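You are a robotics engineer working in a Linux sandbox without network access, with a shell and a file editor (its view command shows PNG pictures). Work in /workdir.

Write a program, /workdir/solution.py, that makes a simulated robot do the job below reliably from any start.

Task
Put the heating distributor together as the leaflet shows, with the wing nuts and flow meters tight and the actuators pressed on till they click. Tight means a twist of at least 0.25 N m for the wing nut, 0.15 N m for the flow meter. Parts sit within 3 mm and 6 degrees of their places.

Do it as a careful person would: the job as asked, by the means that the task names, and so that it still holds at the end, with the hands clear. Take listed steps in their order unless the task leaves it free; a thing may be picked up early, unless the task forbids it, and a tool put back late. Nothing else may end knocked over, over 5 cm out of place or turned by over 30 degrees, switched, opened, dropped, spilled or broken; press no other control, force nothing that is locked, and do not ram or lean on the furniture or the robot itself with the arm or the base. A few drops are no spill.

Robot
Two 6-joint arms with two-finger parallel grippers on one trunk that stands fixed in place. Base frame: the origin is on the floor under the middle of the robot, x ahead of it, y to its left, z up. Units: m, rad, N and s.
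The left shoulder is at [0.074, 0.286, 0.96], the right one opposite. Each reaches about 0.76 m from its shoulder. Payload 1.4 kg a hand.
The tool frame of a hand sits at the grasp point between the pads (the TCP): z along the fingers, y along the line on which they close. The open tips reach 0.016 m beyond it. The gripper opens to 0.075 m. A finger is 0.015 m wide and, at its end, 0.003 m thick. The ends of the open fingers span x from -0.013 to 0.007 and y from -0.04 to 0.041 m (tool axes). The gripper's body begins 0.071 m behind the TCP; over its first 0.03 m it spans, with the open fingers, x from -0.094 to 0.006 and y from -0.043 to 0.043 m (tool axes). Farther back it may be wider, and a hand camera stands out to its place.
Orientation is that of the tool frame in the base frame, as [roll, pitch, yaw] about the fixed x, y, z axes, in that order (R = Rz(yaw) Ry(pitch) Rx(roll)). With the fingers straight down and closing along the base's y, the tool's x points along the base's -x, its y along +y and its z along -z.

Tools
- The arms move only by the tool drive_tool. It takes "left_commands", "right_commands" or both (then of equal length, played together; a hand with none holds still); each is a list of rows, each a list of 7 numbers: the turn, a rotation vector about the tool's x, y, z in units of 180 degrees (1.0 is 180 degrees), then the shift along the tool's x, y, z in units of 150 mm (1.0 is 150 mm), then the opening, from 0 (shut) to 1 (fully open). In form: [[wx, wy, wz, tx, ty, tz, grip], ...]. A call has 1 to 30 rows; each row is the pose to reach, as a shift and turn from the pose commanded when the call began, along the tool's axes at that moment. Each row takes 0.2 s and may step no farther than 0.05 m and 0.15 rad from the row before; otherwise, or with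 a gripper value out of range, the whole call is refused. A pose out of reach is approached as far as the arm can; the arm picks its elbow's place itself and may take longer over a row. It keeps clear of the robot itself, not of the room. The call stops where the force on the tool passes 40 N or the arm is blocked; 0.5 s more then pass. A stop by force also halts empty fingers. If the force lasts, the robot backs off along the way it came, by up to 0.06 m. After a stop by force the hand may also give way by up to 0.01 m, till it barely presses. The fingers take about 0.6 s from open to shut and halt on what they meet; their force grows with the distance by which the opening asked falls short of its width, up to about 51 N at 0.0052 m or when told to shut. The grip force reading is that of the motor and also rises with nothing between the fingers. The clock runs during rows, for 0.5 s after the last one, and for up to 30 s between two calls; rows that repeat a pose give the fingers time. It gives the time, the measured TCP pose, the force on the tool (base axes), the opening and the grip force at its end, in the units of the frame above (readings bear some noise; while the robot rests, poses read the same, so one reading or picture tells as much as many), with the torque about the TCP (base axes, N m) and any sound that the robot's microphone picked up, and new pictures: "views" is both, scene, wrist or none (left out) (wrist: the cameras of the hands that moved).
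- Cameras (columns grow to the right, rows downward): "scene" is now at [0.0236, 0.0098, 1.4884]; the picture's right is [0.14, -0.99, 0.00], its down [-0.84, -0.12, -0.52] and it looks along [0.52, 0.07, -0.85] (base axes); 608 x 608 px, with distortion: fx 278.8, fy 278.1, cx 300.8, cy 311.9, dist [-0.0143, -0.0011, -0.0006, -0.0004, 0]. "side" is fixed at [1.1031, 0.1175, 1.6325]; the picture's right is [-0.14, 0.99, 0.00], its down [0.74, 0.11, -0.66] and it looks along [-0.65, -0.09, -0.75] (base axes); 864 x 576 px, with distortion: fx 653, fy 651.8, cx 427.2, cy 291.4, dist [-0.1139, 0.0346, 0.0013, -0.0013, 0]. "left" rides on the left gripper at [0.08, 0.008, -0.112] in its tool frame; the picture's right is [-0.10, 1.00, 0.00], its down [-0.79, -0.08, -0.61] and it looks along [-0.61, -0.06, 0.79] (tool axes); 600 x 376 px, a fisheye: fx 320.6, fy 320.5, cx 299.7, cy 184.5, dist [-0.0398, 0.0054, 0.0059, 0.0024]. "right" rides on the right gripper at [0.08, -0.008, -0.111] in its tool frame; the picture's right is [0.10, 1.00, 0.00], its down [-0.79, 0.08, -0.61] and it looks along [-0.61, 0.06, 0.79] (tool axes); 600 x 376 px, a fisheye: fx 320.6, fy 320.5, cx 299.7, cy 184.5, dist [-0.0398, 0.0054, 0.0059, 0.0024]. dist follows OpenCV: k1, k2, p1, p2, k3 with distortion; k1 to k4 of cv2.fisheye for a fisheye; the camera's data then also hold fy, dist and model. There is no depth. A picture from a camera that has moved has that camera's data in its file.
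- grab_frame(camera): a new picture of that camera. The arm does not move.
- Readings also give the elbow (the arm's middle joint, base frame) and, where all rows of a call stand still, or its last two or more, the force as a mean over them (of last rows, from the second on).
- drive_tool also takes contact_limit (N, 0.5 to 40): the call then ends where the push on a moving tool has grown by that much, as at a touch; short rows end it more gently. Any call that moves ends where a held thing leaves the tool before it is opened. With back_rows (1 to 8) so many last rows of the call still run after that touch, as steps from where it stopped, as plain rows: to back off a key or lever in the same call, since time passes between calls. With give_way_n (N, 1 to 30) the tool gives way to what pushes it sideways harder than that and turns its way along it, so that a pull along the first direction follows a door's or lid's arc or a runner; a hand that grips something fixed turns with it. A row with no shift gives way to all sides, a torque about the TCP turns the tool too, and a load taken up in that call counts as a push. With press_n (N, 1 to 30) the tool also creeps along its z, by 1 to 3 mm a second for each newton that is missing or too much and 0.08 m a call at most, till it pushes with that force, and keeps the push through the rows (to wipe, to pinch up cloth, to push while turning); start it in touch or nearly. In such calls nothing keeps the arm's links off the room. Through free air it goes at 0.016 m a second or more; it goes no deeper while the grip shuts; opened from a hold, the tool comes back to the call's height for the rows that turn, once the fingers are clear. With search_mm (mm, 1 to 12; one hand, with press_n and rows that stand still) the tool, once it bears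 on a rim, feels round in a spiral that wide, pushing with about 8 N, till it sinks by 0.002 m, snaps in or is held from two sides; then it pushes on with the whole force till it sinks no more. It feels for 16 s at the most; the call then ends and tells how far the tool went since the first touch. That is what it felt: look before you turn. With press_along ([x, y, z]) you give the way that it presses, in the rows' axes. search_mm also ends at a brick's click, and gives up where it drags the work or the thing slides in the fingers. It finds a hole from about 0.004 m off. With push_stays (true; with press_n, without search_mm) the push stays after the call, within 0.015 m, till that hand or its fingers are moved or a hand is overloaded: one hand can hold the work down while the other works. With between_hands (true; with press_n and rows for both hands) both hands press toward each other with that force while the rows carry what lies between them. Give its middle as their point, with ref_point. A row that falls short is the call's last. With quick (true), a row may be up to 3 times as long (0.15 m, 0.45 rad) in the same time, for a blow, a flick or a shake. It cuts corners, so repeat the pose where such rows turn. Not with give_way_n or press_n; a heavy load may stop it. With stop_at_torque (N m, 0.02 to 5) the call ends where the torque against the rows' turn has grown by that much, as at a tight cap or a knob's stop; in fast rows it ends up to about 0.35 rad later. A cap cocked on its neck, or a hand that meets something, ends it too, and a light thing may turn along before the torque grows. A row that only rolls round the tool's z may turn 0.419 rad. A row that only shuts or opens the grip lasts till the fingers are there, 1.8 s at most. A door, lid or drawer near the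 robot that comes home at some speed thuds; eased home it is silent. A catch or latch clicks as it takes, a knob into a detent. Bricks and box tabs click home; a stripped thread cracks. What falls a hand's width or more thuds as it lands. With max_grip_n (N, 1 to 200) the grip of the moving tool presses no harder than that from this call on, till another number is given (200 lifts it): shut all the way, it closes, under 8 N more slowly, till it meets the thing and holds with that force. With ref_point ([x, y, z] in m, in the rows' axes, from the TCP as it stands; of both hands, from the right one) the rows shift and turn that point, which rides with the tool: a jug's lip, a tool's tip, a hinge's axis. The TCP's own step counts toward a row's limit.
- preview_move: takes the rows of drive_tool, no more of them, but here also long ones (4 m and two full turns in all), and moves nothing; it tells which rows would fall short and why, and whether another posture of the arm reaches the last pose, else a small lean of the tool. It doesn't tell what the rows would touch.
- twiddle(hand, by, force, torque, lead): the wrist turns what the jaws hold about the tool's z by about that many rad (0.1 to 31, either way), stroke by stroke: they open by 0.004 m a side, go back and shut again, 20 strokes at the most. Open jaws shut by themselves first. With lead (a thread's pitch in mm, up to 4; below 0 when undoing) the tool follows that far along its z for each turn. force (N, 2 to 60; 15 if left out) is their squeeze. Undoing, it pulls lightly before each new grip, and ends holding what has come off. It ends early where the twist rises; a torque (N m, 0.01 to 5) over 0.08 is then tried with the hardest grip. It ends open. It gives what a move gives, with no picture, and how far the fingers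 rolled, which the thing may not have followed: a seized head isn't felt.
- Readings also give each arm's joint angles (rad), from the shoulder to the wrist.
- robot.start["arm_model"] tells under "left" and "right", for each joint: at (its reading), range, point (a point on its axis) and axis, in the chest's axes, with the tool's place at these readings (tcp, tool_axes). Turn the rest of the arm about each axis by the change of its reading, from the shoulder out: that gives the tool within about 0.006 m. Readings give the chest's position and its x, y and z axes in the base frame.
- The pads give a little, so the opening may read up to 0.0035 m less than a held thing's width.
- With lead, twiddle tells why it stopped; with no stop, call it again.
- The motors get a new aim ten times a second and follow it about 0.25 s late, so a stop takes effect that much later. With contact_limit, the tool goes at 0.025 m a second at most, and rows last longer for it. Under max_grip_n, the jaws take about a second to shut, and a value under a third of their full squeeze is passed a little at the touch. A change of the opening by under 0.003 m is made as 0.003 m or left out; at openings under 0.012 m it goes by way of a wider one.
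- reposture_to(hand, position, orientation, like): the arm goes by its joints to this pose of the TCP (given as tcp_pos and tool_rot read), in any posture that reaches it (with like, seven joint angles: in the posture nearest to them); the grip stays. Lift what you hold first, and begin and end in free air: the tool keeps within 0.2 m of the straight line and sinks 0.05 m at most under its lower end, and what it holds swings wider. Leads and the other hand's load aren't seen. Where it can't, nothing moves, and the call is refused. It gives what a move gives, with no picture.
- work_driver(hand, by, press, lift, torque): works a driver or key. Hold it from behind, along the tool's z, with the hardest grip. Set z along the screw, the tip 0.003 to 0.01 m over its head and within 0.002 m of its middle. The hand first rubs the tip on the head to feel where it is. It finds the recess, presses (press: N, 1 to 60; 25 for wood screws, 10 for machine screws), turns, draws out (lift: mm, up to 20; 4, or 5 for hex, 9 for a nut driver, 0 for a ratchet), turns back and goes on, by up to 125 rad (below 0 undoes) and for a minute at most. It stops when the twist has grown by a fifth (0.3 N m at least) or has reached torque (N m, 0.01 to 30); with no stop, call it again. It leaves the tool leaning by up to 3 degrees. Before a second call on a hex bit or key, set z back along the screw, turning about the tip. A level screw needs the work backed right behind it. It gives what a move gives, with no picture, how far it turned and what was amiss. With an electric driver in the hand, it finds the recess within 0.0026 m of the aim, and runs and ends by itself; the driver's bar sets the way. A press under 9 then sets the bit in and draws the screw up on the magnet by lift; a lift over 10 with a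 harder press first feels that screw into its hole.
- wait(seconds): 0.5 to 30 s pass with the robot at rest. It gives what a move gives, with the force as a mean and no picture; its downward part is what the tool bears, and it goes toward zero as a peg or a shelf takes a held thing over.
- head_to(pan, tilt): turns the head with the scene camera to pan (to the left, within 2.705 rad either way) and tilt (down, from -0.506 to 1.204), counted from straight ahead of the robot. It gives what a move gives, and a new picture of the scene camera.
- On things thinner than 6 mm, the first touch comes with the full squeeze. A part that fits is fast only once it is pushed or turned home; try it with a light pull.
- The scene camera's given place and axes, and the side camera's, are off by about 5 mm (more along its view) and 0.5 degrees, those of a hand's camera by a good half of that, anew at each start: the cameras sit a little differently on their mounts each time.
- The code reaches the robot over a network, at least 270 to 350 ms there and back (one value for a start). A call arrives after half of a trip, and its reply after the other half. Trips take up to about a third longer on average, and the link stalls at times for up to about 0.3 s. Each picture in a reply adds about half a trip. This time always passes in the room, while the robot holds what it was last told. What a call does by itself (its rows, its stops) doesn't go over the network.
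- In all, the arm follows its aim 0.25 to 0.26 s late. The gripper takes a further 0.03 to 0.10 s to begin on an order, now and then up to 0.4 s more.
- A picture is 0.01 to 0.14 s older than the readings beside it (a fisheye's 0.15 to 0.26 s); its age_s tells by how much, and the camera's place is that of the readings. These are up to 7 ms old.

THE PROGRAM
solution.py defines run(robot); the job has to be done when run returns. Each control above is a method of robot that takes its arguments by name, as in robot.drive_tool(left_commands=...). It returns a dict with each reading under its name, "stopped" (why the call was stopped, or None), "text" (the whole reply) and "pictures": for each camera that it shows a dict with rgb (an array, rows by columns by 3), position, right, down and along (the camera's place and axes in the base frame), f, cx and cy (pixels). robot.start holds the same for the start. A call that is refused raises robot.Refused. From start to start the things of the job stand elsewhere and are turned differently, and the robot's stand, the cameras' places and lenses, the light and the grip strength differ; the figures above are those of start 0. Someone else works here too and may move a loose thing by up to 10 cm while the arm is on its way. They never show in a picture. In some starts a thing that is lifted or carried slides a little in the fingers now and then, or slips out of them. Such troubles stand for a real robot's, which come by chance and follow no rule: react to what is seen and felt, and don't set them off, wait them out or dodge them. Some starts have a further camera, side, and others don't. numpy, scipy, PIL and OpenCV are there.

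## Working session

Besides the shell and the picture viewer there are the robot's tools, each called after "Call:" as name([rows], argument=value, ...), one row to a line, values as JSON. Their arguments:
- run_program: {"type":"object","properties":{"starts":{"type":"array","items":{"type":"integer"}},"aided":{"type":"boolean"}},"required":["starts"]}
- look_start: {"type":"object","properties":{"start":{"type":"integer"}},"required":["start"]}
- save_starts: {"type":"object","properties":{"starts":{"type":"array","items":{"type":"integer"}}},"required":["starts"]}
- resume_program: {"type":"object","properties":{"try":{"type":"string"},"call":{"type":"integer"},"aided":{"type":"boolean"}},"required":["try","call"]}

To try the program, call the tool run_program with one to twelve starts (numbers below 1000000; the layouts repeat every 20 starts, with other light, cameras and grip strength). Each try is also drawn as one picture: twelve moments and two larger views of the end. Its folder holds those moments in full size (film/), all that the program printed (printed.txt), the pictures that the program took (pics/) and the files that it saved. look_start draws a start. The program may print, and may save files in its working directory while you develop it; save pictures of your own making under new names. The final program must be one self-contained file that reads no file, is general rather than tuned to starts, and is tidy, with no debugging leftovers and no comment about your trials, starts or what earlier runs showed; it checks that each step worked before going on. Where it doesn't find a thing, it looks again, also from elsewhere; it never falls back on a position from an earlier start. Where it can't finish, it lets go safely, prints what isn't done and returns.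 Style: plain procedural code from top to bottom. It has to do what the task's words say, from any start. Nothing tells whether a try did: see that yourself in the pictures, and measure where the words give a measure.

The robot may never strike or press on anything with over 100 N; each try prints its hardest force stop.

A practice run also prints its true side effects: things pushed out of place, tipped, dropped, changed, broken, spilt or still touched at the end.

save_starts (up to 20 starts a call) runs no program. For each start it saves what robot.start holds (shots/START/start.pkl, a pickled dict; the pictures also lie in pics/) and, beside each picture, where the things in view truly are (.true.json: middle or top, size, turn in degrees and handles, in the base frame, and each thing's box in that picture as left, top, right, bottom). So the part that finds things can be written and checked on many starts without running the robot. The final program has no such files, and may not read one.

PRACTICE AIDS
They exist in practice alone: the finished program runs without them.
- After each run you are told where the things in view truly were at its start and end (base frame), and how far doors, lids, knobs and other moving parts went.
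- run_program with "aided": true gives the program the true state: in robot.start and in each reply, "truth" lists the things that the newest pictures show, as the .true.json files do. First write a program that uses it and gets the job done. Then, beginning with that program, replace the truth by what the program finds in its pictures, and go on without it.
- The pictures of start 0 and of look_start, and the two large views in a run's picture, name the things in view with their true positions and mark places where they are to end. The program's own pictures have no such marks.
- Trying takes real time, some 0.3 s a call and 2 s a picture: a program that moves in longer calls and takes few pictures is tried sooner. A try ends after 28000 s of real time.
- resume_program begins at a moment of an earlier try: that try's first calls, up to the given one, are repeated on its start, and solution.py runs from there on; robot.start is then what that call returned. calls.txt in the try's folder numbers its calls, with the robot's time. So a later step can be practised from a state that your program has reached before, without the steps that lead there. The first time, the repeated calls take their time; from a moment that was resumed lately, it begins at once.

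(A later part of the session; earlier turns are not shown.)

View /workdir/runs/061_start819/film.png

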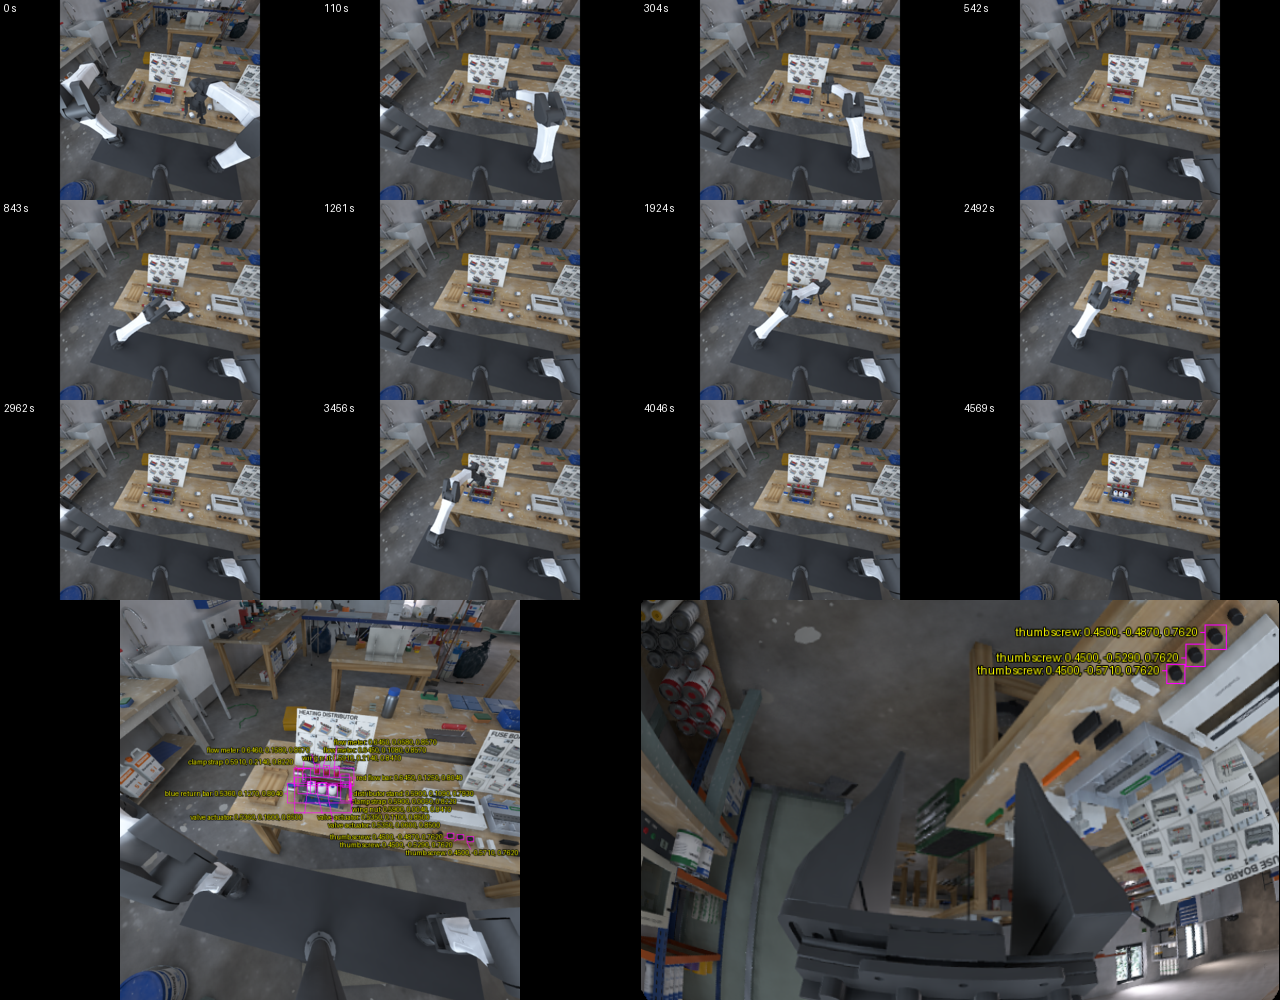

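```bash
cd /workdir; python3 - <<'E'
import numpy as np
# mm / deg: stand; red; blue; 2 straps (x y yaw); 2 nuts, 3 meters, 3 actuators (x y)
D='''815 594 155 -107 653 155 -107 547 188 -107 564 55 73 626 255 72 563 54 626 255 663 187 633 91 648 139 542 172 557 220 527 124
816 640 130 85 585 119 84 693 107 85 649 234 -96 631 26 83 650 234 630 25 581 86 591 186 586 136 695 124 700 174 690 74
817 525 192 -85 579 214 -85 469 203 -84 515 296 95 536 88 95 515 297 535 88 585 147 580 197 575 247 471 186 466 236 476 137
818 607 336 -101 664 342 -101 556 364 -100 587 234 -101 626 440 79 587 233 626 439 651 277 670 375 661 326 562 396 553 347 544 298
819 590 109 -90 645 125 -90 536 127 -90 590 5 -92 591 214 89 591 214 590 4 645 108 646 158 645 58 535 110 536 160 535 60
820 540 60 -90 596 77 -90 486 77 -90 541 164 91 541 -44 -90 540 165 540 -45 595 10 595 60 596 110 486 10 486 110 486 60
821 507 2 98 455 -23 98 564 -7 98 521 -102 -81 493 106 -82 521 -102 492 106 446 43 459 -56 453 -6 561 10 568 -40 555 59
822 545 203 100 494 176 100 602 195 100 527 306 -80 564 99 100 563 99 526 306 482 242 500 143 491 192 608 163 599 212 590 261
823 501 206 -95 557 219 -95 448 227 -95 510 310 -95 492 102 85 492 101 511 311 551 152 556 202 560 252 441 160 451 260 446 210
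824 562 156 180 579 101 179 580 211 180 458 158 179 667 154 -1 457 157 667 155 612 101 512 102 562 101 613 211 563 211 513 212
825 440 360 -90 495 378 -90 385 378 -90 441 465 90 440 256 90 440 255 440 465 495 361 495 311 496 411 385 361 385 311 386 411
826 536 224 -86 590 246 -86 481 238 -86 529 330 -86 544 121 -85 544 120 529 329 595 179 587 279 591 229 485 171 478 271 482 221'''
for l in D.split('\n'):
    v=np.array(l.split(),float); a=np.radians(v[3]); R=np.array([[np.cos(a),-np.sin(a)],[np.sin(a),np.cos(a)]]); loc=lambda p:(p-v[1:3])@R
    big=v[4:16].reshape(4,3); sm=v[16:].reshape(8,2); studs=[(105,0),(-105,0)]
    seats=[[(-17,55)],[(-17,-55)],studs,studs,studs,studs]+[[(x,55) for x in(-50,0,50)]]*3+[[(x,-55) for x in(-50,0,50)]]*3
    off=[min(np.linalg.norm(loc(p)-s) for s in S) for p,S in zip(np.vstack([big[:,:2],sm]),seats)]
    ang=[abs((b-v[3]+m/2)%m-m/2) for b,m in zip(big[:,2],(360,360,180,180))]
    print(int(v[0]),'worst %.1f mm, %.0f deg'%(max(off),max(ang)))
E
cat runs/061_*/printed.txt | sort | uniq -c | sort -rn; grep -l slipped runs/061_*/printed.txt | wc -l; grep slipped runs/061_8{17,18,19,20,21,22,23,24,25,26}/printed.txt | wc -l
```

```text
815 worst 1.8 mm, 1 deg
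816 worst 2.0 mm, 2 deg
817 worst 1.9 mm, 1 deg
818 worst 1.4 mm, 1 deg
819 worst 1.4 mm, 2 deg
820 worst 1.4 mm, 1 deg
821 worst 1.0 mm, 1 deg
822 worst 1.5 mm, 0 deg
823 worst 1.3 mm, 0 deg
824 worst 2.2 mm, 1 deg
825 worst 1.4 mm, 0 deg
826 worst 1.9 mm, 1 deg
      7 Setback: the nut slipped from the fingers
      6 Setback: the left arm does not get to its goal
      5 Setback: the nut is not where it was
      5 Setback: the nut does not come tight
      3 Setback: the right arm does not get to its goal
      3 Setback: the nut does not lie as expected
      3 Setback: the fingers missed the nut
      2 Setback: the strap is not where it was
      2 Setback: the actuator is not where it was
      1 Setback: the strap slipped from the fingers
      1 Setback: the strap does not go into its seat
      1 Setback: the nut does not go into its seat
      1 Setback: the meter slipped from the fingers
      1 Setback: the left arm cannot go straight to its goal
      1 Setback: the fingers missed the meter
      1 Setback: the actuator slipped from the fingers
7
0grep: runs/061_817/printed.txt: No such file or directory
grep: runs/061_818/printed.txt: No such file or directory
grep: runs/061_819/printed.txt: No such file or directory
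grep: runs/061_820/printed.txt: No such file or directory
grep: runs/061_821/printed.txt: No such file or directory
grep: runs/061_822/printed.txt: No such file or directory
grep: runs/061_823/printed.txt: No such file or directory
grep: runs/061_824/printed.txt: No such file or directory
grep: runs/061_825/printed.txt: No such file or directory
grep: runs/061_826/printed.txt: No such file or directory
```

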